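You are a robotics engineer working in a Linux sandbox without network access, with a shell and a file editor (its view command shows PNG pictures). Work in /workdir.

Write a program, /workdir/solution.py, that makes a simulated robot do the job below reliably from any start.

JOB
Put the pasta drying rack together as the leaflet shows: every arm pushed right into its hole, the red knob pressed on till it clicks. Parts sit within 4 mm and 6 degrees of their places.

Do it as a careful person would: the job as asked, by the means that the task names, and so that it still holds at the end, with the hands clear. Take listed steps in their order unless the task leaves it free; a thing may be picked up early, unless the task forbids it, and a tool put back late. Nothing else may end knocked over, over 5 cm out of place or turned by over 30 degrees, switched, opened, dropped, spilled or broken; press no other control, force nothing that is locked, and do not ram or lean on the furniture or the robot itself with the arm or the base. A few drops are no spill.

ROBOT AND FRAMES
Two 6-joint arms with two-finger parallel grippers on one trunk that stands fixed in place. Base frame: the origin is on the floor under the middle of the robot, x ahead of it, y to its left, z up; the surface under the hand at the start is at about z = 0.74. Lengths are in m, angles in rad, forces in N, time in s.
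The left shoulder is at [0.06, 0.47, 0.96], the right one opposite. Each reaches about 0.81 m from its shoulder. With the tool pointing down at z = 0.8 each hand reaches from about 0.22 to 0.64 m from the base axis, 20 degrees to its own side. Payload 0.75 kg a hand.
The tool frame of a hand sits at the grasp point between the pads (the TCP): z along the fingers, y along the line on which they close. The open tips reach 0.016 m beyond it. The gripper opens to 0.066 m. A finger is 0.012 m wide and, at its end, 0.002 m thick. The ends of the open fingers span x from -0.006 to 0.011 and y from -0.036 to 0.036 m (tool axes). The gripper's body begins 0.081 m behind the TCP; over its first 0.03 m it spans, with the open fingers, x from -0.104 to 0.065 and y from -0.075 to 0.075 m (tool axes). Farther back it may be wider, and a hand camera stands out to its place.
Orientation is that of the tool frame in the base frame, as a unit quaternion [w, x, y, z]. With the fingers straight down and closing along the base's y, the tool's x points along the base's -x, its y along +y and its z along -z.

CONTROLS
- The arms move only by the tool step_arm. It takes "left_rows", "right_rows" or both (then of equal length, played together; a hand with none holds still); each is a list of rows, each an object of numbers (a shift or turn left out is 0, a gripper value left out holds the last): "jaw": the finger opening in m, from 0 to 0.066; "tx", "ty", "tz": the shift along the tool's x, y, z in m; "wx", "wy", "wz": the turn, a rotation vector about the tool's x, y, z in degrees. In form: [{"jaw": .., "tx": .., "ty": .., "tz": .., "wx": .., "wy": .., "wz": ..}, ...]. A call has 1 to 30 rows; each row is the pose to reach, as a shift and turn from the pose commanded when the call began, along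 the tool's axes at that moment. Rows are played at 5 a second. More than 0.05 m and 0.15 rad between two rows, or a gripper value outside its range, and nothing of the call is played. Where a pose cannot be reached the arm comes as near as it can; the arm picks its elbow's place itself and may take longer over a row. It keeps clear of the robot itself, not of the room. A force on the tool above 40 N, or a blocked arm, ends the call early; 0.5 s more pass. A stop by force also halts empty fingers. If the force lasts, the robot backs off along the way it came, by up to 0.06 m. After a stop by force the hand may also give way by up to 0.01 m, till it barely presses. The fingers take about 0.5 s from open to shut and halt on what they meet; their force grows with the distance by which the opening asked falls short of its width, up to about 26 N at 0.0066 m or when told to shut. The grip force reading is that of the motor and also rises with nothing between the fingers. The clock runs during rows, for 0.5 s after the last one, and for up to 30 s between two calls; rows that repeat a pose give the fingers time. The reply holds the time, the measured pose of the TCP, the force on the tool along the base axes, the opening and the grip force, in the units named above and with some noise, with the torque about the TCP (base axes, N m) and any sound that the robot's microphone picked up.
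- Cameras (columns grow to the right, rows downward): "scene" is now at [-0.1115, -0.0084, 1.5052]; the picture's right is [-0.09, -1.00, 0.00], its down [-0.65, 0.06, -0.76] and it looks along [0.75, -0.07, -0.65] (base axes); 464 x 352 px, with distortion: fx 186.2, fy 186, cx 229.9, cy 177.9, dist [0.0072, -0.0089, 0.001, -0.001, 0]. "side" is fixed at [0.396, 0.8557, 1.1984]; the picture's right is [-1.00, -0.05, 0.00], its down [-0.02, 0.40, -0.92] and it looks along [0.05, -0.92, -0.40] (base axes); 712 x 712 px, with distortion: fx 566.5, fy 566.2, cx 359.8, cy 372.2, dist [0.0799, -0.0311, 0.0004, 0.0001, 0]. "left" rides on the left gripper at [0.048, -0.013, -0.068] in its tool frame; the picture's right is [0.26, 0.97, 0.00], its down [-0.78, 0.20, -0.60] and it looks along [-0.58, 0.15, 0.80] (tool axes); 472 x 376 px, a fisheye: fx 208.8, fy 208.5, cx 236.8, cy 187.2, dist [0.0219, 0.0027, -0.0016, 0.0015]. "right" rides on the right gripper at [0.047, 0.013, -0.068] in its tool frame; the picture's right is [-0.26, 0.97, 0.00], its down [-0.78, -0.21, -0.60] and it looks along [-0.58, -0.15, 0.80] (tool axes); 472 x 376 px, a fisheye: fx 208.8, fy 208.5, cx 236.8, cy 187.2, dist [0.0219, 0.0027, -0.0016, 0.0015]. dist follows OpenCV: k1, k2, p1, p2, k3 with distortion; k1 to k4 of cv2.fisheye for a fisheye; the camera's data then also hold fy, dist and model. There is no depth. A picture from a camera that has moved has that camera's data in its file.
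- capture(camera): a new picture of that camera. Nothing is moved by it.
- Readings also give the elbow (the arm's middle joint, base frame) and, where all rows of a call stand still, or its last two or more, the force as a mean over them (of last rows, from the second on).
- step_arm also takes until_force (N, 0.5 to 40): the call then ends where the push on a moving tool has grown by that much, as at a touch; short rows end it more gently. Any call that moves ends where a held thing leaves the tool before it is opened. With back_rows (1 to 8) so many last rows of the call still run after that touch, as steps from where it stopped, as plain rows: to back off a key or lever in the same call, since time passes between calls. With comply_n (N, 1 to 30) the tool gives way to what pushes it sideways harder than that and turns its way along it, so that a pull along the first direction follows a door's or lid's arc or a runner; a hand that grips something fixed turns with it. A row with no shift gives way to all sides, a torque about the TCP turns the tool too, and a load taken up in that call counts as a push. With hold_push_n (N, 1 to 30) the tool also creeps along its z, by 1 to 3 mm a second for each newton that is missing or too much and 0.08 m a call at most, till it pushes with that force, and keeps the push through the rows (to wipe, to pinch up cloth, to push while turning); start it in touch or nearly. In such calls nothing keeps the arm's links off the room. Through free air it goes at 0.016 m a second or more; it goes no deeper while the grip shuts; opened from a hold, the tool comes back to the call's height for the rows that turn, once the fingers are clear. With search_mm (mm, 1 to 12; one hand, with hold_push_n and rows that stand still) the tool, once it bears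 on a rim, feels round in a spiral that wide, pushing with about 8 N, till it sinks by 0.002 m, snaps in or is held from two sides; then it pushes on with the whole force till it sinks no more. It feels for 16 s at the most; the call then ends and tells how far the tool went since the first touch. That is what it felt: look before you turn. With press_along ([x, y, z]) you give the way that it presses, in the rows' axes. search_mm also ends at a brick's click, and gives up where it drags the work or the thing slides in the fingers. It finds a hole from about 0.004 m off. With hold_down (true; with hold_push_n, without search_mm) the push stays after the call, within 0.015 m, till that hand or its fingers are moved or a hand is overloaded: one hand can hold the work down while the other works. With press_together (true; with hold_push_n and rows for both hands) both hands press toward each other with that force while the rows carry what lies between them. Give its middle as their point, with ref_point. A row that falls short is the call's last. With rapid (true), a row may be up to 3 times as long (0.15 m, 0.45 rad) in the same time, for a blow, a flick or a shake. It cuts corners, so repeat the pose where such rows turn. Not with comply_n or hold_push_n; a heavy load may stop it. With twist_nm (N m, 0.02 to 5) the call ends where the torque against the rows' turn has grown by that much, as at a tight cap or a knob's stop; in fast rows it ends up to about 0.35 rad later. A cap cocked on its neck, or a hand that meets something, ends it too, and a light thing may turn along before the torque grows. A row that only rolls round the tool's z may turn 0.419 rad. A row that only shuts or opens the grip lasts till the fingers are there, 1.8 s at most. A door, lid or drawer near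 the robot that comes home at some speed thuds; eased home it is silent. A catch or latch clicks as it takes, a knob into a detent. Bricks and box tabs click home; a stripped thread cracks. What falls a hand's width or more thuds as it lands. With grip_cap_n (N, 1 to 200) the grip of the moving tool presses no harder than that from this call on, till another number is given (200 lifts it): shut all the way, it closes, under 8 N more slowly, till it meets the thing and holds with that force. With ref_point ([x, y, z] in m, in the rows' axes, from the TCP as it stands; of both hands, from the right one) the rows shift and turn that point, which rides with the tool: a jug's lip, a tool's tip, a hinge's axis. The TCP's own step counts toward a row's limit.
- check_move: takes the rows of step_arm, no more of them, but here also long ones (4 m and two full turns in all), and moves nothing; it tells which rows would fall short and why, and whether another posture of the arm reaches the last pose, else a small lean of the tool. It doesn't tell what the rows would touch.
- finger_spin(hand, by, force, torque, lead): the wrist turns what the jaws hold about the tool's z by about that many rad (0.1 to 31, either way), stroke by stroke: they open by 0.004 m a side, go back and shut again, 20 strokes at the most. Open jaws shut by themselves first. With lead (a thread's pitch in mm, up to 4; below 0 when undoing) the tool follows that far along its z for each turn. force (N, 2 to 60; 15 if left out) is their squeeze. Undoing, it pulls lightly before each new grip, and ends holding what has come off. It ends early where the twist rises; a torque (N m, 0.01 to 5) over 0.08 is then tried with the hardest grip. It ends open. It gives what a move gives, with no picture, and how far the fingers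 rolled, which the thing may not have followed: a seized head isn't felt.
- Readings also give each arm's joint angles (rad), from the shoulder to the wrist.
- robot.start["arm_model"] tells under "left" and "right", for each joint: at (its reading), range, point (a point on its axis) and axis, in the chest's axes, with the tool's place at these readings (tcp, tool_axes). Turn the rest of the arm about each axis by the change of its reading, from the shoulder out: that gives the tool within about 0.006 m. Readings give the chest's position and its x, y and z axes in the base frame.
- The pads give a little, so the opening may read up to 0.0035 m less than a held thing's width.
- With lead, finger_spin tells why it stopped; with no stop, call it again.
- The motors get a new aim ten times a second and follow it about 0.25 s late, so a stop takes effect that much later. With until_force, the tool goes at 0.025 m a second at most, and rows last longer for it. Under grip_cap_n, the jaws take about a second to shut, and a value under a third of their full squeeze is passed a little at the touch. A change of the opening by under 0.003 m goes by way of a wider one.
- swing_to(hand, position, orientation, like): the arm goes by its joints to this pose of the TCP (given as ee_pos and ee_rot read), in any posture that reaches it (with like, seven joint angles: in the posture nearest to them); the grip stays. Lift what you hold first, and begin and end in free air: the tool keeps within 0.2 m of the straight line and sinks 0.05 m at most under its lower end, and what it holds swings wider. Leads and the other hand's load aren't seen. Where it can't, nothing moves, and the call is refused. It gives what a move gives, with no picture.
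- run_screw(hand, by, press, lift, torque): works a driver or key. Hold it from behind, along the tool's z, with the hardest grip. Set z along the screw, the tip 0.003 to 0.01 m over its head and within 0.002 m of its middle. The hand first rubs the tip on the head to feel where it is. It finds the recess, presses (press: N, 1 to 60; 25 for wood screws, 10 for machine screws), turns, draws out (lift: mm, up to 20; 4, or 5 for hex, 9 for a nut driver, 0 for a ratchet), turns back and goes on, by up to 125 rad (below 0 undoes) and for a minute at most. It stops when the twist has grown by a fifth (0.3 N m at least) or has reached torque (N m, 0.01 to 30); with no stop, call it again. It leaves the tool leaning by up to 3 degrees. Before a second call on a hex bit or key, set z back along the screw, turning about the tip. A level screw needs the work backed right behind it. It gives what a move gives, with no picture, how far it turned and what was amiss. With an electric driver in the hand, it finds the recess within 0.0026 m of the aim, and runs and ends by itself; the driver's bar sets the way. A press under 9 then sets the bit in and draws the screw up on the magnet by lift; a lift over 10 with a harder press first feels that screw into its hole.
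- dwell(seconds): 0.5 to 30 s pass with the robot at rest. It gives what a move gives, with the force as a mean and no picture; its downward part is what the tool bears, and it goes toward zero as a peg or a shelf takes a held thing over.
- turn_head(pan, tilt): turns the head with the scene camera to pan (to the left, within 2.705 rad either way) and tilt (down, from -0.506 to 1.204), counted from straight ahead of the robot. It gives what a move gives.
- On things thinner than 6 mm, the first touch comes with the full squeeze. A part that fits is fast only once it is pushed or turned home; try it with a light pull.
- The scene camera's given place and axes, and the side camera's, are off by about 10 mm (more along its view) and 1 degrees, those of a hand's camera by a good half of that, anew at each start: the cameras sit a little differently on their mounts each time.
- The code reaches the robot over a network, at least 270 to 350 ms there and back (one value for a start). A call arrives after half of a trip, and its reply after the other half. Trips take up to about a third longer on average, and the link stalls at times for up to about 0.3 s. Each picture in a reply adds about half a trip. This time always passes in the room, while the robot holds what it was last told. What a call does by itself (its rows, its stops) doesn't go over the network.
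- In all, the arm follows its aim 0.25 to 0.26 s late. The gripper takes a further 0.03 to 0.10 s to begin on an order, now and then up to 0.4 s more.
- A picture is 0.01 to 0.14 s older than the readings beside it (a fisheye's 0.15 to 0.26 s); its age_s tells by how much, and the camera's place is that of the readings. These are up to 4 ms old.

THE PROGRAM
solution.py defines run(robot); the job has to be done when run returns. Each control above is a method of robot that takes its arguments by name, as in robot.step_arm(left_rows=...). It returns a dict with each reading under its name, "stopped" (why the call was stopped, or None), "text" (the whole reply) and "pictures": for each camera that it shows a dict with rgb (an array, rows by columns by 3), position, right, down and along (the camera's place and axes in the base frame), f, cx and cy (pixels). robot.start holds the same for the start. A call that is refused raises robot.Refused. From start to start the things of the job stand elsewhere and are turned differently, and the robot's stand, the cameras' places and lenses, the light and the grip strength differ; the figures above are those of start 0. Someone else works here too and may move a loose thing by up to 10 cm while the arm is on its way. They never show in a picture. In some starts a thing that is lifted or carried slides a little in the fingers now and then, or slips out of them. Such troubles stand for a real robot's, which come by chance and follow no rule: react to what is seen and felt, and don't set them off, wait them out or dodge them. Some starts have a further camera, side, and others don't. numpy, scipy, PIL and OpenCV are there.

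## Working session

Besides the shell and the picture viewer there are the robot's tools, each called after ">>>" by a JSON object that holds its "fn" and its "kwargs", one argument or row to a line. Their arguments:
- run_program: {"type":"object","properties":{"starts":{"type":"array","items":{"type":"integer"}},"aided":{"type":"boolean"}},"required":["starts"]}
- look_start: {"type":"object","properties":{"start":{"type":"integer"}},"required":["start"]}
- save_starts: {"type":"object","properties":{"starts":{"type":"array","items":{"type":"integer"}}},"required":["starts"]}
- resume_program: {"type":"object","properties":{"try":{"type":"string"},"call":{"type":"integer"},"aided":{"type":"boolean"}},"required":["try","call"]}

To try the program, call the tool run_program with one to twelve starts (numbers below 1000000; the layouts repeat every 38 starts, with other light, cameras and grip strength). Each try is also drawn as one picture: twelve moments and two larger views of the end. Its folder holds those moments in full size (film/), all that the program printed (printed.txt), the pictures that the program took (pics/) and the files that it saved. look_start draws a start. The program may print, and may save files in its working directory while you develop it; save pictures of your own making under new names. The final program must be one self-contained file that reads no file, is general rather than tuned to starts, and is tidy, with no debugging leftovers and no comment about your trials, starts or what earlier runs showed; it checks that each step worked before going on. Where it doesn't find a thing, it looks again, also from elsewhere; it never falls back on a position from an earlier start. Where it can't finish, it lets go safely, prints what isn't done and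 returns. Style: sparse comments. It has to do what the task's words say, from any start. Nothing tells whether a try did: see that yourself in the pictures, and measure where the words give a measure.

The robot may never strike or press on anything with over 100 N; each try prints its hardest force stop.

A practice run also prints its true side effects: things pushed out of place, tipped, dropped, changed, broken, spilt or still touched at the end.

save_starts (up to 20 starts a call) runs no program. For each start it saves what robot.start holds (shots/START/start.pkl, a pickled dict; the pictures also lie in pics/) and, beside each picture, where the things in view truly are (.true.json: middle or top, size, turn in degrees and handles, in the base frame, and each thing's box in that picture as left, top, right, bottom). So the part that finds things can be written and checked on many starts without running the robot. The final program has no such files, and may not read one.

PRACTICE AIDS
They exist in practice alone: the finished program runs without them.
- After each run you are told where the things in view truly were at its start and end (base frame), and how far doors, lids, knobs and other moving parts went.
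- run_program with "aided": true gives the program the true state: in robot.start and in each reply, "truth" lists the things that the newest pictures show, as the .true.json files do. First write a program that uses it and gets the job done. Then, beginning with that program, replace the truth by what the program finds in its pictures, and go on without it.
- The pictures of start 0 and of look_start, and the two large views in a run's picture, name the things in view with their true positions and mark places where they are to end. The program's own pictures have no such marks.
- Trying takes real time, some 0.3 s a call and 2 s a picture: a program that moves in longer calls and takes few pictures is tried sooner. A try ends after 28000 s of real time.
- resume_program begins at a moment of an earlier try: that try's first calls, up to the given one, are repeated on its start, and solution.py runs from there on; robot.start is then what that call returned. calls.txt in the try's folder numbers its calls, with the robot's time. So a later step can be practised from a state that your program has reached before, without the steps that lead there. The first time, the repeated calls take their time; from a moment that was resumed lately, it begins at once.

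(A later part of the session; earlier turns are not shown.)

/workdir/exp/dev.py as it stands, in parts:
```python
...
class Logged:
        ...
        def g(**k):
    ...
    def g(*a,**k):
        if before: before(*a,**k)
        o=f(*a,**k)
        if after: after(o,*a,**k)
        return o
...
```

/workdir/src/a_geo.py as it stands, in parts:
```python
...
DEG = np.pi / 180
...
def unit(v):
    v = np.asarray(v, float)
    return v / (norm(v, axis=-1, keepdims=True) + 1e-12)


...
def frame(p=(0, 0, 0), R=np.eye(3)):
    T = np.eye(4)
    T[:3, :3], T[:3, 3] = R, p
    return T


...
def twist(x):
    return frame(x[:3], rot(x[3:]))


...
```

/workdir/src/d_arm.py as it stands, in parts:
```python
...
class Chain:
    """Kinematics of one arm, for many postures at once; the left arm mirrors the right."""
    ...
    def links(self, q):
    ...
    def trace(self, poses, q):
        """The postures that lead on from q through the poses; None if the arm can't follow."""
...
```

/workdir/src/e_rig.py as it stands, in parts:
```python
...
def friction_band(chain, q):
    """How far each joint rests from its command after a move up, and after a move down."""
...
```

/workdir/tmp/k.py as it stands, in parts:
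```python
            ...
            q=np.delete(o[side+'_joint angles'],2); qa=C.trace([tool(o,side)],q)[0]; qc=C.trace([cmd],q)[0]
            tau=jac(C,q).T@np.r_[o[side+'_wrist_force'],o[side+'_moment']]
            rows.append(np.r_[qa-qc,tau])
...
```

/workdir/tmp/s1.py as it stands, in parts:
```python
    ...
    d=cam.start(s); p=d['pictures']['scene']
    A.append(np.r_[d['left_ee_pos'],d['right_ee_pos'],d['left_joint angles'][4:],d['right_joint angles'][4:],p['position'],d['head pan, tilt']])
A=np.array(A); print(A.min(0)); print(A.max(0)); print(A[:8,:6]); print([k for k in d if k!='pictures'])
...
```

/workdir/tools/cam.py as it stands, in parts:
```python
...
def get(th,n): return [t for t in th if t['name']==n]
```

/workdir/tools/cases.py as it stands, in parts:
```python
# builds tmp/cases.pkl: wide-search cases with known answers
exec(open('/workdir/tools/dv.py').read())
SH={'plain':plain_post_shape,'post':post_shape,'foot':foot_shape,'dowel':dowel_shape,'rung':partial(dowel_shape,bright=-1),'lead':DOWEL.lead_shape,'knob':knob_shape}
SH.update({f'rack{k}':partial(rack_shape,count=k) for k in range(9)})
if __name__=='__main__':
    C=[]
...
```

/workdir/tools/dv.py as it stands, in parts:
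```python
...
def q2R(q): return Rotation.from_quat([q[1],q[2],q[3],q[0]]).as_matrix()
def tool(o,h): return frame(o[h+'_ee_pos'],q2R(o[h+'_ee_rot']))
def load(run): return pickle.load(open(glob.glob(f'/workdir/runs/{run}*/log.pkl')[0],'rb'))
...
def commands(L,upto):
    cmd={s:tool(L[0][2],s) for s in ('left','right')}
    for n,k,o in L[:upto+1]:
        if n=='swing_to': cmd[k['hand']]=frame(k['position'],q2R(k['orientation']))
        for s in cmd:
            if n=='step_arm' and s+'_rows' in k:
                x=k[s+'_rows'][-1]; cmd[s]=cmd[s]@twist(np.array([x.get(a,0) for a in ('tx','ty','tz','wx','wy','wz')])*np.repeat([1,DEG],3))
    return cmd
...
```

```bash
cd /workdir; sed -n 40,52p tmp/top.txt | cut -c1-100; for s in 5 1 3 7 9 12 15 18; do echo == $s; grep -E "TROUBLE|NOTE|REFUSED|END|gauge|held" runs/037_start$s/dev.txt | cut -c1-190 | awk '{k=$2 $3 $4; if (k!=p) print; p=k}'; done
```

```text
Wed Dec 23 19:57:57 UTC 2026
top - 19:57:57 up  3:14,  0 users,  load average: 1.01, 0.85, 0.52
Tasks: 113 total, 2 running, 111 sleep, 0 d-sleep, 0 stopped, 0 zombie
%Cpu(s): 46.5 us,  7.0 sy,  0.0 ni, 41.9 id,  0.0 wa,  0.0 hi,  0.0 si,  4.7 st 
MiB Mem :   3984.7 total,   2436.8 free,   1307.0 used,    464.7 buff/cache     
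MiB Swap:      0.0 total,      0.0 free,      0.0 used.   2677.7 avail Mem 

  PID USER      PR  NI    VIRT    RES    SHR S  %CPU  %MEM     TIME+ COMMAND
 5385 agent     20   0  489440 147564  55140 R  92.8   3.6   0:07.90 python3.13
 5321 agent     20   0   19104  15476   8768 S   9.8   0.4   0:00.56 python3.13
 5324 agent     20   0  549884 237256  55024 S   4.9   5.8   0:10.14 python3.13
 5345 agent     20   0   19032  15412   8728 S   4.9   0.4   0:00.50 python3.13
    1 root      10 -10   76792  22508   9916 S   0.0   0.6   0:35.35 process_a+
== 5
  33    see held post 0.79 0 [ 2.6  0.4 -3.1  0.2 -0.8 -0.2]
 116    see held arm 0.86 0 [-2.8  0.  -3.9 -0.1 -0.4 -0. ]
 172   gauge 0 19.5 {0: 19.4}
 173   gauge 0 21.8 {0: 19.4}
 214    see held arm 0.90 0 [ 0.5 -0.6 -2.8 -0.7 -1.5  0. ]
 217 TROUBLE Stuck("the arm can't be brought to its hole like this") [('set_dowel', 1404), ('bring', 1288)]
 249 END real=341 {'step_arm': 169, 'swing_to': 79, 'turn_head': 0, 'capture': 64}
== 1
  32    see held post 0.71 17 [  5.   -0.5 -33.2   0.1  -2.2  -6.2]
  32 TROUBLE Stuck("the post can't be brought to its hole like this") [('set_post', 1315), ('bring', 1288)]
  42 REFUSED swing_to it found no way there; nothing moved
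  46 TROUBLE Stuck("the post can't be brought to its hole like this") [('set_post', 1315), ('bring', 1288)]
  57 REFUSED swing_to it found no way there; nothing moved
  60 TROUBLE Stuck("the post can't be brought to its hole like this") [('set_post', 1315), ('bring', 1288)]
  67 END real=92 {'step_arm': 33, 'swing_to': 30, 'turn_head': 0, 'capture': 13}
== 3
  30    see held post 0.81 0 [-0.6 -0.9  0.3 -0.1  0.3 -0.3]
  76    see held arm 0.76 1 [-7.1 -0.2  3.5  0.   7.1 -0. ]
 113   gauge 0 31.7 {0: 29.0}
 114   gauge 0 28.4 {0: 29.0}
 142 TROUBLE Trouble('the arm is out of reach') [('set_dowel', 1398), ('fetch_dowel', 1387), ('fetch', 1250)]
 161    see held arm 0.92 0 [-4.6  0.2  1.4 -0.4 -2.1 -0. ]
 164 TROUBLE Stuck("the arm can't be brought to its hole like this") [('set_dowel', 1404), ('bring', 1288)]
 204 END real=286 {'step_arm': 106, 'swing_to': 93, 'turn_head': 0, 'capture': 55}
== 7
  29    see held post 0.83 0 [-1.9  1.8  0.5  0.5  0.6 -0.4]
  76    see held arm 0.83 0 [-2.4 -0.1 -1.7 -0.3 -1.1  0. ]
 108   gauge 0 31.8 {0: 28.8}
 109   gauge 0 33.0 {0: 28.8}
 146    see held arm 0.80 0 [-1.1  0.3 -3.5 -0.  -1.2 -0. ]
 177   gauge 1 30.2 {0: 29.3, 1: 28.6}
 178   gauge 1 29.8 {0: 29.3, 1: 28.6}
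 178 END real=237 {'step_arm': 100, 'swing_to': 59, 'turn_head': 0, 'capture': 52}
== 9
  31    see held post 0.84 0 [-1.7 -3.1 -0.5 -0.7  0.5 -0.2]
  93    see held arm 0.85 0 [-0.4  0.2 -0.4 -0.  -0.2 -0. ]
 115   gauge 0 30.0 {0: 27.9}
 116   gauge 0 29.3 {0: 27.9}
 173    see held arm 0.80 0 [-3.4 -0.5 -2.5  0.1 -1.   0. ]
 206   gauge 1 None {0: 27.9, 1: 15.6}
 207   gauge 1 15.5 {0: 27.9, 1: 15.6}
 207 END real=284 {'step_arm': 123, 'swing_to': 72, 'turn_head': 0, 'capture': 58}
== 12
  33    see held post 0.78 1 [ 0.4 -0.7 -0.8 -0.3  0.2 -1.7]
 113 TROUBLE Trouble("the post wouldn't go in") [('set_post', 1317), ('enter', 1039)]
 127    see held post 0.84 0 [-2.7 -3.   0.3 -1.   0.9  0.4]
 186    see held arm 0.66 2 [-9.9  1.  -1.4  0.7  5.7 -0. ]
 222   gauge 0 None {0: 13.6}
 223   gauge 0 13.1 {0: 13.6}
 240    see held arm 0.73 2 [-1.9  1.4  7.7 -0.3  1.4 -0.1]
 298   gauge 1 29.2 {0: 13.2, 1: 29.2}
 299   gauge 1 27.3 {0: 13.2, 1: 29.2}
 299 END real=392 {'step_arm': 196, 'swing_to': 74, 'turn_head': 0, 'capture': 84}
== 15
  31    see held post 0.77 1 [ 5.9 -2.6  1.  -1.4 -1.   0.4]
 133    see held arm 0.79 1 [-2.9  0.2 -2.   1.1 -1.5  0. ]
 166   gauge 0 29.7 {0: 28.5}
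 167   gauge 0 29.3 {0: 28.5}
 228    see held arm 0.82 0 [-3.3  0.4 -1.1  0.2 -0.   0. ]
 257   gauge 1 24.9 {0: 28.9, 1: 29.2}
 258   gauge 1 29.7 {0: 28.9, 1: 29.2}
 258 END real=358 {'step_arm': 165, 'swing_to': 83, 'turn_head': 0, 'capture': 74}
== 18
  30    see held post 0.88 0 [ 1.8  1.   0.9  0.4 -0.  -0. ]
  88    see held arm 0.79 0 [-1.6 -0.1 -0.2  0.2  0.6  0. ]
 120   gauge 0 33.1 {0: 29.0}
 121   gauge 0 27.9 {0: 29.0}
 162    see held arm 0.88 0 [-3.7  0.3  0.5 -0.4  1.1 -0. ]
 195   gauge 1 27.6 {0: 29.2, 1: 26.0}
 196   gauge 1 25.8 {0: 29.2, 1: 26.0}
 196 END real=267 {'step_arm': 112, 'swing_to': 65, 'turn_head': 0, 'capture': 64}
```

```bash
cd /workdir && df -h . | tail -1; p(){ awk -v a=$2 -v b=$3 '$1>=a && $1<=b' runs/037_start$1/dev.txt | cut -c1-150; echo; }; p 5 124 173; p 9 182 207; p 12 190 223; p 18 170 196
```

```text
/dev/vda        252G  3.0G   79G   4% /
 125    see held arm 0.92 0 [-0.3  0.  -0.   0.1  0.2  0. ]
 126    see arm 0.84 2 [ 0.1 -6.6 16.4 -1.   2.1  0. ]
 126      cmp 0.86 0.84 [  3.5  -0.5 -15.9  -1.5   2.3   0. ] sd [ 3.5 11.2  1.5  3.9  1.6] read [  0.6   4.6 -32.3  -0.4   0.2]
 126      cmp 0.91 0.92 [  3.4   1.9 -14.1  -3.6   1.8   0. ] sd [3.6 0.7 1.9 1.3 4.2] read [  0.6   4.6 -32.3  -0.4   0.2]
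 129      cmp 0.85 0.85 [  1.3  -1.5 -14.8  -0.1   0.2   0. ] sd [ 3.1 10.4  1.2  2.1  1.1] read [ -0.7  -1.9 -15.8   0.1   0.1]
 129      cmp 0.92 0.93 [  1.1  -0.3 -13.8  -0.9   0.2   0. ] sd [3.5 0.7 1.9 1.3 3.9] read [ -0.7  -1.9 -15.8   0.1   0.1]
 130       creep [ -2.8   0.5 -10.1]
 131       creep [-7.4 -0.3 -5.5]
 132       creep [-6.8 -0.8 -4.4]
 133       creep [-4.  -1.7 -2.3]
 134       creep [-1.4 -1.3 -1.5]
 135       creep [ 1.1  0.3 -1.9]
 136       creep [ 2.5  1.4 -2.7]
 137       creep [1.1 0.5 0.9]
 138       creep [ 0.2 -1.   3.2]
 139       creep [-0.9 -2.   6.5]
 140    progress [3.7 2.9] {0: 4.1} [2]
 142    progress [4.6 3.6] {0: 5.1} [2]
 145      cmp 0.85 0.79 [ -0.9  -0.1 -11.7  -0.7  -1.2   0. ] sd [ 3.1 10.2  1.1  2.1  1.1] read [ -1.9   0.4 -10.    0.1  -1. ]
 145      cmp 0.94 0.94 [ -0.7   0.6 -10.5  -1.3  -0.8   0. ] sd [3.5 0.7 1.8 1.2 3.9] read [ -1.9   0.4 -10.    0.1  -1. ]
 148      cmp 0.84 0.85 [ -2.1  -3.1 -11.5  -0.1  -0.3   0. ] sd [ 3.1 10.5  0.9  2.1  1.1] read [ -1.8  -2.3 -13.   -0.   -0.2]
 148      cmp 0.95 0.96 [ -2.2  -2.8 -11.7  -0.3   0.3   0. ] sd [3.5 0.7 1.8 1.2 3.9] read [ -1.8  -2.3 -13.   -0.   -0.2]
 149       creep [-2.8 -0.1 -8. ]
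 150       creep [-3.4  1.1 -5.6]
 151       creep [-7.6 -1.4 -2.9]
 152       creep [-8.5 -3.6 -1.2]
 153       creep [-3.2 -1.6 -2.8]
 154       creep [-1.2 -0.1 -1.7]
 155       creep [ 1.5  1.1 -2.7]
 156       creep [ 3.3  2.8 -0.6]
 157       creep [0.  0.1 3.3]
 158       creep [-0.4 -2.1  6.4]
 159    progress [4.1 2.3] {0: 4.0} [2]
 161    progress [12.4 -0. ] {0: 12.0} [0]
 163    progress [18.4  9.2] {0: 18.4} [2]
 165    progress [18.8 10.8] {0: 18.9} [3]
 167    progress [19.2 13.6] {0: 19.7} [2]
 172    see rack 0.79 3 [ -1.9  -6.1 -10.2  -2.8  -3.1  -1.3]
 172   gauge 0 19.5 {0: 19.4}
 173    see rack 0.83 4 [14.5  0.3  2.7  0.2  1.3 -2.2]
 173   gauge 0 21.8 {0: 19.4}
 173 STEP set_dowel (1,)

 182    see held arm 0.93 0 [-1.6  0.2  0.5 -0.2  1.4 -0. ]
 183    see arm 0.90 0 [-1.2  5.3  6.1 -0.  -0.8 -0. ]
 183      cmp 0.76 0.90 [ 13.9   6.4 -30.6  -0.3   1.5   0. ] sd [ 3.5 10.9  1.3  3.9  1.5] read [ 15.6   0.4 -36.7   0.    2.4]
 183    see hole 0.37 1 [ 7.7  4.   0.3  1.5 -3.1 -0.9]
 186      cmp 0.74 0.91 [ -3.3  -0.4 -13.4   0.4  -0.2   0. ] sd [2.3 9.2 0.6 2.1 0.9] read [ -2.   -0.9 -13.1   0.4   0.4]
 186      cmp 0.81 0.92 [ -3.3  -2.  -14.1   1.6   1.2   0. ] sd [3.  0.7 2.6 1.1 1.5] read [ -2.   -0.9 -13.1   0.4   0.4]
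 187       creep [-10.8   1.8  -9.5]
 188       creep [-7.3  0.1 -5.5]
 189       creep [-2.2  1.4 -3.9]
 190       creep [-2.2  1.  -2.2]
 191       creep [-2.7  0.9 -1.3]
 192       creep [-2.9  0.9 -0.9]
 193       creep [ 0.1 -0.6 -2. ]
 194       creep [ 4.7 -2.4 -1.7]
 195       creep [1.6 0.6 1.3]
 196       creep [-0.9  0.4  6.4]
 197    progress [4.1 2.3] {0: 28.4, 1: 4.6} [1]
 199    progress [11.5  0.1] {0: 28.8, 1: 12.1} [0]
 201    progress [14.9 12.7] {0: 28.2, 1: 14.5} [3]
 206    see rack 0.75 1 [ 0.7  0.2 -3.6  1.4  2.3  0. ]
 206   gauge 1 None {0: 27.9, 1: 15.6}
 207    see rack 0.78 2 [-1.4  7.  -5.1  1.6 -1.9  0.4]
 207   gauge 1 15.5 {0: 27.9, 1: 15.6}
 207 END real=284 {'step_arm': 123, 'swing_to': 72, 'turn_head': 0, 'capture': 58}

 193    see held arm 0.80 0 [ 0.2  0.  -0.2 -0.1 -0.2 -0. ]
 194    see arm 0.95 5 [  6.5  -8.8 -13.8  -1.2  -7.7   0. ]
 194      cmp 0.89 0.95 [-10.5  -5.6 -46.1  -0.7  -8.7   0. ] sd [ 1.6 10.   4.6  4.   1.1] read [ -7.2   1.8 -31.4   0.4  -1. ]
 194      cmp 0.63 0.80 [ -7.1  -6.4 -48.9  -3.5  -7.2   0. ] sd [3.7 1.8 3.5 1.8 2.3] read [ -7.2   1.8 -31.4   0.4  -1. ]
 197      cmp 0.87 0.81 [ 1.9  2.4 -9.8 -0.9 -1.9  0. ] sd [2.6 9.7 2.2 2.1 1. ] read [  1.6   2.1 -14.9  -0.6  -0.4]
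 197    see hole 0.75 10 [-12.3   0.5   2.8   1.6   6.6  -1.9]
 197      cmp 0.75 0.80 [  0.5  -1.2 -10.3  -2.9   4.6   0. ] sd [3.5 0.7 3.2 1.1 2. ] read [  1.6   2.1 -14.9  -0.6  -0.4]
 200      cmp 0.90 0.74 [ -2.9   0.7 -13.3  -0.4  -0.5   0. ] sd [2.4 9.6 2.4 2.1 1.2] read [  0.8  -1.  -12.5  -0.3   0.1]
 200    see hole 0.71 6 [-9.6  1.3  5.4  2.   4.6 -0.2]
 200      cmp 0.71 0.83 [ -0.6  -1.6 -14.6  -0.6   4.1   0. ] sd [3.5 0.8 3.1 1.2 2. ] read [  0.8  -1.  -12.5  -0.3   0.1]
 203      cmp 0.91 0.73 [  2.6  -2.4 -12.2  -0.6  -2.4   0. ] sd [2.6 9.4 2.4 2.1 1.2] read [  0.5  -1.2 -13.8   0.4   0.4]
 203      cmp 0.70 0.86 [  3.   -0.9 -13.6  -0.6   0.2   0. ] sd [3.5 0.8 3.2 1.1 2.1] read [  0.5  -1.2 -13.8   0.4   0.4]
 204       creep [  4.8   1.  -11.7]
 205       creep [ 0.8  2.7 -7.9]
 206       creep [ 1.3 -1.5 -4.9]
 207       creep [-0.2 -1.2 -3.5]
 208       creep [ 0.2 -1.2 -2.3]
 209       creep [ 0.4 -0.3 -2.3]
 210       creep [-0.3  0.2  0.1]
 211       creep [0.8 1.4 3.9]
 212       creep [0.5 0.5 7.3]
 213    progress [5.  2.3] {0: 8.1} [1]
 215    progress [10.5  2.1] {0: 11.9} [1]
 217    see hole 0.87 15 [-16.1  -2.7   0.7   0.9  -0.7  -0.4]
 217    progress [12.4 19.5] {0: 13.6} [2]
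 222    see rack 0.84 2 [-17.7  -7.8   7.2  -1.9   0.6  -0.4]
 222   gauge 0 None {0: 13.6}
 223    see rack 0.74 4 [-8.8 -0.8 -7.5  1.7 -0.7 -2.6]
 223   gauge 0 13.1 {0: 13.6}
 223 STEP set_dowel (1,)

 170    see held arm 0.98 0 [-1.1 -0.1 -1.6  0.2 -0.2  0. ]
 171    see arm 0.93 1 [ 4.4  8.1 -7.7  0.3  0.1  0. ]
 171      cmp 0.88 0.93 [  2.3   7.2 -44.5  -0.3   0.1   0. ] sd [3.2 8.4 5.7 3.8 1.7] read [ -2.3  -0.2 -36.7  -0.5   0. ]
 171      cmp 0.78 0.98 [  1.    8.9 -43.4   3.    2.    0. ] sd [3.5 1.  3.6 1.1 4.1] read [ -2.3  -0.2 -36.7  -0.5   0. ]
 174      cmp 0.88 0.94 [  0.8  -4.1 -14.2   0.2   0.1   0. ] sd [2.9 8.2 3.6 2.  1.1] read [ -0.7  -1.8 -15.4   0.6   0. ]
 174      cmp 0.86 0.98 [ -0.   -3.5 -14.5  -0.3   0.5   0. ] sd [3.3 0.7 3.3 1.  3.8] read [ -0.7  -1.8 -15.4   0.6   0. ]
 175       creep [ 0.3  0.2 -9.9]
 176       creep [ 0.3 -0.8 -6.9]
 177       creep [ 1.1  1.6 -3.5]
 178       creep [-0.1 -0.2 -2. ]
 179       creep [-0.3 -0.   1.2]
 180       creep [ 0.3 -0.5  5. ]
 181       creep [-0.7 -1.1  8.1]
 182    progress [3.8 4.3] {0: 29.4, 1: 4.0} [2]
 184    progress [11.8  2.5] {0: 29.1, 1: 12.0} [0]
 186    progress [24.   7.5] {0: 28.4, 1: 25.0} [2]
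 188    progress [24.4 10.9] {0: 29.0, 1: 25.0} [2]
 190    progress [25.1 14.1] {0: 29.0, 1: 25.0} [2]
 195    see rack 0.85 2 [  8.4 -17.2  -3.6  -2.   -1.6  -0.4]
 195   gauge 1 27.6 {0: 29.2, 1: 26.0}
 196    see rack 0.76 2 [ 4.3 -9.4  3.9 -1.  -1.6  3.5]
 196   gauge 1 25.8 {0: 29.2, 1: 26.0}
 196 END real=267 {'step_arm': 112, 'swing_to': 65, 'turn_head': 0, 'capture': 64}
```

```bash
cd /workdir && cat > tools/jt.py <<'EOF'
exec(open('/workdir/tools/dv.py').read())
def joint_rows(L,side):
    ch=Chain(side); cmd=tool(L[0][2],side); out=[]
    for i,(n,k,o) in enumerate(L):
        mv=False
        if n=='swing_to' and k['hand']==side: cmd=frame(k['position'],q2R(k['orientation'])); mv=True
        if n=='step_arm' and side+'_rows' in k:
            x=k[side+'_rows'][-1]; cmd=cmd@twist(np.array([x.get(a,0) for a in ('tx','ty','tz','wx','wy','wz')])*np.repeat([1,DEG],3)); mv=True
        if mv:
            q0=np.delete(o[side+'_joint angles'],2); a=ch.trace([tool(o,side)],q0); b=ch.trace([cmd],q0)
            if a is not None and b is not None: out.append((i,n,b[0],a[0],tool(o,side),cmd,o))
    return ch,out
if __name__=='__main__':
    L=load(sys.argv[1]); ch,R=joint_rows(L,sys.argv[2]); a,b=int(sys.argv[3]),int(sys.argv[4])
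    f=lambda v:' '.join('%5.1f'%x for x in v)
    for p,r in zip(R,R[1:]):
        if a<=r[0]<=b:
            up,dn=friction_band(ch,r[3][None]); print(r[0],'dc',f((r[2]-p[2])[[0,1,2,4]]*1e3),'| dq',f((r[3]-p[3])[[0,1,2,4]]*1e3),'| off',f((r[3]-r[2])[[0,1,2,4]]*1e3),'| z %.1f'%(r[4][2,3]*1e3),'F',r[6][sys.argv[2]+'_wrist_force'])
    print('up',f(up[0,[0,1,2,4]]*1e3),'down',f(dn[0,[0,1,2,4]]*1e3),r[3])
EOF
grep gripped runs/037_start{5,9,12,18}/dev.txt | grep -v post | cut -c1-60; python tools/jt.py 037_start5 right 127 167; python tools/jt.py 037_start9 left 184 201
```

```text
runs/037_start5/dev.txt: 114   gripped right arm 0.0085 [-0.
runs/037_start5/dev.txt: 212   gripped left arm 0.0106 [-0.1
runs/037_start9/dev.txt:  91   gripped right arm 0.0104 [-0.
runs/037_start9/dev.txt: 171   gripped left arm 0.0081 [-0.6
runs/037_start12/dev.txt: 184   gripped left arm 0.0084 [-0.
runs/037_start12/dev.txt: 238   gripped right arm 0.0078 [-0
runs/037_start18/dev.txt:  86   gripped left arm 0.0106 [ 0.
runs/037_start18/dev.txt: 160   gripped right arm 0.0084 [ 0
127 dc   8.2 -50.5  59.2 -61.1 | dq  -0.8 -23.0  48.4 -59.9 | off  -5.0  33.8   4.3   5.8 | z 848.9 F [15.7, 6.2, -5.6]
130 dc   6.4   7.0 -14.7   4.3 | dq   6.8  -1.5  -6.4  -0.9 | off  -4.6  25.3  12.6   0.6 | z 851.9 F [-3.1, -2.1, -4.9]
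131 dc   5.6  12.6 -14.6  -0.4 | dq   6.3   0.0 -12.6  -0.8 | off  -3.9  12.8  14.7   0.2 | z 855.9 F [-7.4, -4.6, -0.6]
132 dc   2.6  11.4   0.9 -12.1 | dq   0.6   4.0  -4.1  -1.9 | off  -5.9   5.3   9.8  10.4 | z 855.2 F [-9.2, -4.1, 3.0]
133 dc   2.2   8.5   4.6 -12.6 | dq   3.4   6.7   0.6 -16.6 | off  -4.6   3.5   5.8   6.4 | z 852.1 F [-2.5, -0.8, 3.9]
134 dc   1.2   0.9  10.5 -10.6 | dq   1.4   4.1   3.5  -9.1 | off  -4.4   6.8  -1.2   7.9 | z 849.3 F [1.7, 0.3, 3.7]
135 dc   0.0  -2.4   8.6  -5.5 | dq   2.0  -0.0   8.0  -6.2 | off  -2.5   9.2  -1.8   7.2 | z 847.0 F [2.3, -0.2, 3.5]
136 dc  -1.4  -2.1   0.8   1.8 | dq  -1.1   0.2   4.7  -0.9 | off  -2.1  11.5   2.1   4.6 | z 845.6 F [3.0, 1.8, 3.1]
137 dc   4.6   7.7 -21.7  10.6 | dq   4.7   6.5 -17.3   7.3 | off  -2.0  10.3   6.5   1.3 | z 847.0 F [-12.0, -5.1, 1.0]
138 dc   5.5   7.9 -17.9   6.7 | dq   1.7   5.7 -12.7   3.3 | off  -5.8   8.0  11.8  -2.1 | z 847.7 F [-12.9, -6.8, 1.7]
139 dc   7.1   6.3 -12.4   2.6 | dq   4.5   6.0 -15.1   3.8 | off  -8.4   7.8   9.0  -0.9 | z 848.8 F [-12.6, -8.5, 3.7]
141 dc   7.4  10.9 -20.2   5.5 | dq   1.8   6.4 -12.5   5.8 | off -13.9   3.2  16.6  -0.6 | z 848.7 F [-13.9, -8.6, 3.4]
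143 dc -40.8 -73.2  80.8   7.2 | dq -23.1 -39.6  65.5   2.5 | off   3.7  36.8   1.4  -5.2 | z 849.8 F [14.6, 8.2, -4.8]
146 dc  11.0  -4.0 -14.0   3.1 | dq   3.2  -1.5 -11.7  14.2 | off  -4.1  39.4   3.6   5.8 | z 851.8 F [1.2, -0.8, -6.7]
149 dc   9.2   5.4  -3.5  -5.2 | dq   9.7  -0.5  -2.5  -1.1 | off  -3.6  33.5   4.6   9.9 | z 852.6 F [2.9, 1.1, -4.7]
150 dc   4.6   9.5  -8.8  -2.3 | dq   5.6  -0.6   0.4  -6.1 | off  -2.6  23.4  13.8   6.1 | z 853.0 F [-3.0, -2.7, -2.5]
151 dc   1.2   9.4  -7.0  -2.6 | dq   0.9   0.2 -10.5  -2.5 | off  -2.9  14.2  10.3   6.2 | z 856.5 F [-8.3, -5.1, 0.2]
152 dc   1.4   6.3  11.1 -16.4 | dq   0.8   1.0   1.2 -16.8 | off  -3.5   8.8   0.5   5.8 | z 856.6 F [2.7, 0.7, 3.7]
153 dc   2.3   1.4  22.6 -22.8 | dq   1.0  -0.4  19.9 -18.9 | off  -4.8   7.0  -2.3   9.7 | z 851.4 F [1.9, 0.4, 4.1]
154 dc   1.6   0.9   8.0  -8.7 | dq   3.7   0.8   8.3 -13.2 | off  -2.7   6.9  -2.0   5.1 | z 849.1 F [1.1, 0.0, 4.2]
155 dc  -1.0  -0.3   4.1  -3.0 | dq   0.2   0.8   6.4  -3.1 | off  -1.5   8.0   0.4   5.0 | z 846.7 F [3.2, 0.7, 3.0]
156 dc   4.9   8.3 -19.9   8.6 | dq   4.5   4.9  -2.9  -0.4 | off  -1.8   4.5  17.3  -4.0 | z 845.0 F [-11.7, -6.5, 1.7]
157 dc   2.9   9.6 -27.4  15.1 | dq   2.5   8.7 -28.1  16.3 | off  -2.2   3.6  16.6  -2.9 | z 848.2 F [-11.6, -6.8, 0.7]
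158 dc   5.8   8.8 -16.3   4.8 | dq   1.5  10.2 -19.4   6.1 | off  -6.5   5.0  13.5  -1.5 | z 848.5 F [-11.9, -6.5, 2.7]
160 dc   7.3  11.0 -20.3   5.9 | dq  10.3  12.4 -21.1   5.6 | off  -3.5   6.5  12.7  -1.8 | z 847.8 F [-12.0, -7.4, 1.7]
162 dc  26.4  43.0 -80.0  24.7 | dq  15.1  44.4 -87.4  29.5 | off -14.7   7.8   5.3   3.0 | z 849.1 F [-14.1, -9.4, 4.4]
164 dc   5.5   9.7 -18.2   5.9 | dq   2.9   6.9 -14.2   6.6 | off -17.3   5.0   9.2   3.7 | z 849.2 F [-13.7, -10.2, 4.2]
166 dc   5.4   9.9 -18.6   6.2 | dq   4.2   7.4 -12.8   1.3 | off -18.6   2.5  15.0  -1.2 | z 849.0 F [-13.5, -10.9, 4.8]
up  -1.5   5.9   0.9   0.3 down   0.6  38.4  13.0   4.2 [ 0.1959 -0.6589  2.027  -0.1262  1.1742  0.2108]
184 dc  28.4  -8.2 -46.0  10.1 | dq  29.0  -9.6 -29.7   9.7 | off  -2.0  33.2  16.2   1.7 | z 863.6 F [-0.5, -0.8, -6.7]
187 dc   3.8  15.7 -17.6  -0.8 | dq   1.6  -2.2 -15.2  -3.2 | off  -4.1  15.2  18.6  -0.7 | z 870.1 F [-7.9, 4.0, -1.3]
188 dc   8.2  19.3  -1.1 -18.5 | dq   8.9   9.9  -2.2 -14.1 | off  -3.4   5.7  17.4   3.6 | z 866.4 F [-10.7, 4.4, 3.1]
189 dc   2.4  12.8  -0.3 -10.7 | dq   0.7  13.7  -3.5 -10.1 | off  -5.1   6.7  14.2   4.2 | z 861.2 F [-11.2, 5.1, 2.8]
190 dc   2.6   2.0   3.3  -5.4 | dq   4.0   1.3  -0.6  -6.9 | off  -3.7   6.0  10.3   2.7 | z 861.0 F [-4.8, 2.5, 2.6]
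191 dc   0.5   0.4   6.0  -5.0 | dq   1.0   0.0   1.5  -5.3 | off  -3.2   5.6   5.8   2.5 | z 861.2 F [0.0, 0.8, 4.1]
192 dc  -0.5   0.4   7.7  -5.7 | dq   0.3   0.1   2.0  -4.4 | off  -2.4   5.2  -0.0   3.8 | z 861.1 F [2.6, -0.7, 4.2]
193 dc  -0.9   0.2   8.7  -6.0 | dq  -0.1   1.3   8.5  -4.9 | off  -1.7   6.3  -0.2   4.9 | z 858.2 F [3.0, -0.8, 4.2]
194 dc   5.4   8.7 -16.3   2.5 | dq   4.1   6.0   2.5  -3.3 | off  -3.0   3.6  18.7  -0.9 | z 854.1 F [-12.0, 5.5, 1.8]
195 dc   3.1   5.2 -24.2  12.3 | dq   1.0   4.8 -20.3   7.7 | off  -5.1   3.2  22.6  -5.5 | z 857.1 F [-12.5, 6.8, 2.1]
196 dc   6.7   5.0 -14.1   3.0 | dq   8.1   5.4 -19.7   6.2 | off  -3.8   3.6  17.0  -2.3 | z 859.6 F [-12.0, 6.6, 0.5]
198 dc   7.4  10.4 -19.0   2.3 | dq   7.8  11.6 -18.9   1.2 | off  -3.4   4.7  17.0  -3.4 | z 859.0 F [-12.6, 7.1, 1.0]
200 dc  27.6  42.3 -77.6  11.8 | dq  18.1  37.6 -73.5  13.1 | off -12.9  -0.0  21.2  -2.1 | z 860.2 F [-15.2, 9.6, 4.9]
up  -1.5   5.5   0.6   0.3 down   0.6  36.4  12.8   4.2 [0.4433 0.4796 1.5404 0.6563 0.7359 1.9279]
```

```bash
cd /workdir && cat > tmp/t4.py <<'EOF'
__name__='x'; exec(open('/workdir/tools/jt.py').read())
import os
D=[]
for run in [os.path.basename(p) for p in glob.glob('/workdir/runs/037*')]:
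    L=load(run+'/')if 0 else pickle.load(open(f'/workdir/runs/{run}/log.pkl','rb'))
    for side in('left','right'):
        ch,R=joint_rows(L,side)
        for p,r in zip(R,R[1:]):
            if r[1]=='step_arm' and r[6][side+'_width']<.03 or r[6][side+'_width']>.041 and r[1]=='step_arm':
                e,w,T=ch.links(r[3]); way=unit((w[0]-ch.shoulder)*[1,1,0]); e,w,t=((x-ch.shoulder)@way for x in(e[0],w[0],T[0,:3,3]))
                D.append(np.r_[r[3]-p[3],r[3]-r[2],(e+w+t)/3,(w+t)/2-e,t-w,r[3]])
D=np.array(D); print(len(D))
for j in range(6):
    for s in(1,-1):
        m=(s*D[:,j]>0.004)&(np.abs(D[:,j])<.25); A=np.c_[np.ones(m.sum()),D[m,12],D[m,13]][:,[0,j] if j in(1,2) else [0]]; y=D[m,6+j]*1e3; w=np.ones(len(y))
        for _ in range(8): c=np.linalg.lstsq(A*w[:,None],y*w,rcond=None)[0]; w=1/np.sqrt(1+((A@c-y)/3)**2)
        print(j,s,m.sum(),c.round(1),'mad %.1f'%(1.48*np.median(np.abs(A@c-y))),'mean',y.mean().round(1))
EOF
python tmp/t4.py; for s in 5 3 7 9 12 15 18; do grep -E "gripped.*arm|gauge" runs/037_start$s/dev.txt | awk '{printf "%s ", ($2=="gripped")?$5:$NF}'; echo; done
```

```text
532
0 1 158 [-2.9] mad 1.9 mean -3.6
0 -1 69 [2.7] mad 1.7 mean 2.6
1 1 200 [-0.4 14.3] mad 2.4 mean 5.6
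1 -1 77 [ 0.5 85.5] mad 2.7 mean 30.3
2 1 129 [-4.  18.9] mad 4.1 mean 2.0
2 -1 221 [ 3.3 39.4] mad 3.9 mean 15.0
3 1 101 [-2.6] mad 5.9 mean -1.8
3 -1 211 [0.7] mad 5.2 mean 0.4
4 1 143 [-3.1] mad 4.4 mean -2.1
4 -1 148 [4.1] mad 4.2 mean 4.2
5 1 242 [-2.3] mad 5.5 mean -2.8
5 -1 107 [1.] mad 4.8 mean 0.1
0.0085 19.4} 19.4} 0.0106 
0.0084 29.0} 29.0} 0.0077 
0.0084 28.8} 28.8} 0.0104 28.6} 28.6} 
0.0104 27.9} 27.9} 0.0081 15.6} 15.6} 
0.0084 13.6} 13.6} 0.0078 29.2} 29.2} 
0.0088 28.5} 28.5} 0.0084 29.2} 29.2} 
0.0106 29.0} 29.0} 0.0084 26.0} 26.0} 
```

```bash
cd /workdir && ls shots | tr '\n' ' '; ls shots/1 shots/1/pics; cat > tools/lay.py <<'EOF'
import glob,json,pickle,numpy as np
def layout(s):
    things={}
    for f in glob.glob(f'/workdir/shots/{s}/pics/*.true.json'):
        j=json.load(open(f)); j=j if isinstance(j,list) else j.get('things',j)
        for t in j: things[(t['name'],tuple(t['centre']))]=t
    out={}
    for (n,c),t in things.items(): out.setdefault(n,[]).append((np.array(c),t['yaw']))
    return out
EOF
python - <<'EOF'
exec(open('/workdir/tools/lay.py').read())
for s in range(38):
    l=layout(s); g=lambda n:' '.join('%.2f,%5.2f'%tuple(c[:2]) for c,y in sorted(l.get(n,[]),key=lambda x:x[0][1])) or '?'
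    f=l['rack foot'][0][0] if 'rack foot' in l else np.zeros(3)
    print(s,'foot',g('rack foot'),'L%.2f R%.2f'%(np.hypot(f[0]-.06,f[1]-.47),np.hypot(f[0]-.06,f[1]+.47)),'post',g('rack post'),'knob',g('top knob'),'boards',g('drying board'),len(l.get('drying arm',[])))
EOF
```

```text
0 1 10 11 12 13 14 15 16 17 18 19 2 20 21 22 23 24 25 26 27 28 29 3 30 31 32 33 34 35 36 37 38 39 4 5 6 7 8 9 shots/1:
pics
start.pkl

shots/1/pics:
000_left.json
000_left.png
000_left.true.json
000_right.json
000_right.png
000_right.true.json
000_scene.json
000_scene.png
000_scene.true.json
000_side.json
000_side.png
000_side.true.json
0 foot 0.41, 0.00 L0.59 R0.59 post 0.69, 0.24 knob 0.61,-0.25 boards 0.54,-0.29 0.52, 0.28 8
1 foot 0.60,-0.07 L0.76 R0.67 post 0.58, 0.30 knob 0.65,-0.32 boards 0.47,-0.37 0.45, 0.22 8
2 foot 0.39, 0.03 L0.55 R0.60 post 0.66, 0.04 knob 0.66,-0.24 boards 0.47,-0.25 0.44, 0.32 8
3 foot 0.55, 0.10 L0.61 R0.75 post 0.43, 0.23 knob 0.73,-0.30 boards 0.60,-0.27 0.59, 0.32 8
4 foot 0.45, 0.03 L0.59 R0.63 post 0.61, 0.15 knob 0.63,-0.32 boards 0.53,-0.25 0.54, 0.31 8
5 foot 0.56,-0.08 L0.74 R0.63 post 0.65, 0.08 knob 0.60,-0.39 boards 0.46,-0.36 0.45, 0.23 8
6 foot 0.51, 0.12 L0.57 R0.74 post 0.64, 0.08 knob 0.62,-0.18 boards 0.53,-0.21 0.53, 0.37 8
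7 foot 0.44, 0.16 L0.49 R0.73 post 0.66, 0.30 knob 0.61,-0.18 boards 0.46,-0.19 0.47, 0.38 8
8 foot 0.47, 0.13 L0.53 R0.73 post 0.65, 0.12 knob 0.64,-0.18 boards 0.50,-0.21 0.48, 0.37 8
9 foot 0.56, 0.09 L0.63 R0.75 post 0.44, 0.30 knob 0.64,-0.17 boards 0.49,-0.17 0.47, 0.43 8
10 foot 0.38,-0.05 L0.61 R0.53 post 0.60, 0.09 knob 0.52,-0.33 boards 0.40,-0.31 0.41, 0.26 8
11 foot 0.47, 0.08 L0.57 R0.68 post 0.63, 0.35 knob 0.57,-0.17 boards 0.45,-0.24 0.48, 0.32 8
12 foot 0.52,-0.05 L0.69 R0.62 post 0.32, 0.15 knob 0.51,-0.31 boards 0.42,-0.32 0.42, 0.28 8
13 foot 0.39,-0.02 L0.60 R0.56 post 0.67, 0.29 knob 0.58,-0.31 boards 0.46,-0.26 0.45, 0.33 8
14 foot 0.48, 0.10 L0.57 R0.71 post 0.63, 0.10 knob 0.58,-0.24 boards 0.48,-0.26 0.49, 0.32 8
15 foot 0.48, 0.02 L0.61 R0.65 post 0.61, 0.26 knob 0.52,-0.39 boards 0.40,-0.30 0.41, 0.27 8
16 foot 0.57, 0.07 L0.65 R0.74 post 0.36, 0.08 knob 0.66,-0.30 boards 0.46,-0.25 0.48, 0.32 8
17 foot 0.49, 0.04 L0.61 R0.66 post 0.33, 0.19 knob 0.53,-0.23 boards 0.42,-0.21 0.40, 0.35 8
18 foot 0.41, 0.10 L0.51 R0.67 post 0.30, 0.30 knob 0.61,-0.17 boards 0.48,-0.17 0.47, 0.43 8
19 foot 0.37, 0.05 L0.52 R0.60 post 0.61, 0.34 knob 0.60,-0.28 boards 0.42,-0.25 0.42, 0.31 8
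20 foot 0.41,-0.08 L0.66 R0.52 post 0.53, 0.30 knob 0.63,-0.31 boards 0.47, 0.21 8
21 foot 0.49, 0.04 L0.61 R0.67 post 0.78, 0.25 knob 0.74,-0.27 boards 0.57,-0.27 0.57, 0.32 8
22 foot 0.50,-0.02 L0.66 R0.63 post 0.49, 0.18 knob 0.62,-0.27 boards 0.47,-0.27 0.46, 0.33 8
23 foot 0.41,-0.07 L0.64 R0.54 post 0.66,-0.02 knob 0.59,-0.29 boards 0.44, 0.22 8
24 foot 0.46,-0.11 L0.71 R0.54 post 0.32, 0.05 knob 0.61,-0.36 boards 0.42,-0.37 0.44, 0.21 8
25 foot 0.59, 0.06 L0.67 R0.75 post 0.31, 0.08 knob 0.71,-0.28 boards 0.46,-0.31 0.48, 0.28 8
26 foot 0.48, 0.07 L0.58 R0.69 post 0.31, 0.17 knob 0.62,-0.19 boards 0.45,-0.24 0.46, 0.32 8
27 foot 0.48, 0.06 L0.59 R0.67 post 0.66, 0.16 knob 0.59,-0.39 boards 0.45,-0.31 0.44, 0.28 8
28 foot 0.53,-0.04 L0.69 R0.64 post 0.46, 0.12 knob 0.56,-0.38 boards 0.41, 0.27 8
29 foot 0.40,-0.04 L0.61 R0.55 post 0.27, 0.13 knob 0.55,-0.26 boards 0.42,-0.32 0.43, 0.28 8
30 foot 0.43, 0.02 L0.58 R0.62 post 0.51, 0.20 knob 0.62,-0.29 boards 0.50,-0.26 0.47, 0.33 8
31 foot 0.36, 0.08 L0.49 R0.63 post 0.54, 0.23 knob 0.55,-0.20 boards 0.40,-0.22 0.42, 0.37 8
32 foot 0.41,-0.03 L0.61 R0.57 post 0.45, 0.20 knob 0.55,-0.34 boards 0.42,-0.27 0.42, 0.33 8
33 foot 0.53,-0.11 L0.75 R0.60 post 0.65, 0.06 knob 0.61,-0.30 boards 0.47,-0.36 0.45, 0.21 8
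34 foot 0.55, 0.03 L0.66 R0.70 post 0.33, 0.34 knob 0.60,-0.41 boards 0.51,-0.30 0.53, 0.28 8
35 foot 0.47,-0.08 L0.69 R0.56 post 0.28, 0.24 knob 0.68,-0.31 boards 0.49, 0.22 8
36 foot 0.46, 0.04 L0.59 R0.65 post 0.51, 0.19 knob 0.60,-0.26 boards 0.46,-0.20 0.42, 0.38 8
37 foot 0.56,-0.02 L0.70 R0.67 post 0.77, 0.15 knob 0.72,-0.21 boards 0.59,-0.26 0.57, 0.32 8
```

```bash
cd /workdir; wc -l src/*.py exp/*.py tools/*.py; cat build.sh
```

```text
    96 src/a_geo.py
   210 src/b_vis.py
   141 src/c_shapes.py
    77 src/c_tones.py
   153 src/d_arm.py
   220 src/e_rig.py
   156 src/f_joint.py
   417 src/g_job.py
     2 src/z_run.py
   114 exp/base.py
    81 exp/dev.py
    24 exp/e1.py
    35 exp/e10.py
    34 exp/e11.py
    42 exp/e12.py
    13 exp/e13.py
    17 exp/e14.py
    29 exp/e15.py
    35 exp/e16.py
    20 exp/e17.py
    17 exp/e18.py
    24 exp/e19.py
    27 exp/e2.py
    15 exp/e20.py
    37 exp/e21.py
     8 exp/e22.py
    16 exp/e3.py
    12 exp/e4.py
    14 exp/e5.py
    13 exp/e6.py
    27 exp/e7.py
    24 exp/e8.py
    19 exp/e9.py
     0 exp/full.py
     3 exp/short.py
    26 tools/cam.py
    18 tools/cases.py
     9 tools/crop.py
    61 tools/dv.py
    25 tools/fric.py
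    19 tools/jt.py
     9 tools/lay.py
    13 tools/nv.py
    13 tools/sheet.py
    15 tools/st.py
     4 tools/sub.py
     5 tools/sv.py
    17 tools/tab.py
    97 tools/vis.py
  2503 total
#!/bin/sh
# usage: build.sh [experiment]
if [ -n "$1" ]; then cat src/[a-y]_*.py exp/dev.py exp/$1.py > solution.py; else cat src/*.py > solution.py; fi
python -m py_compile solution.py
```

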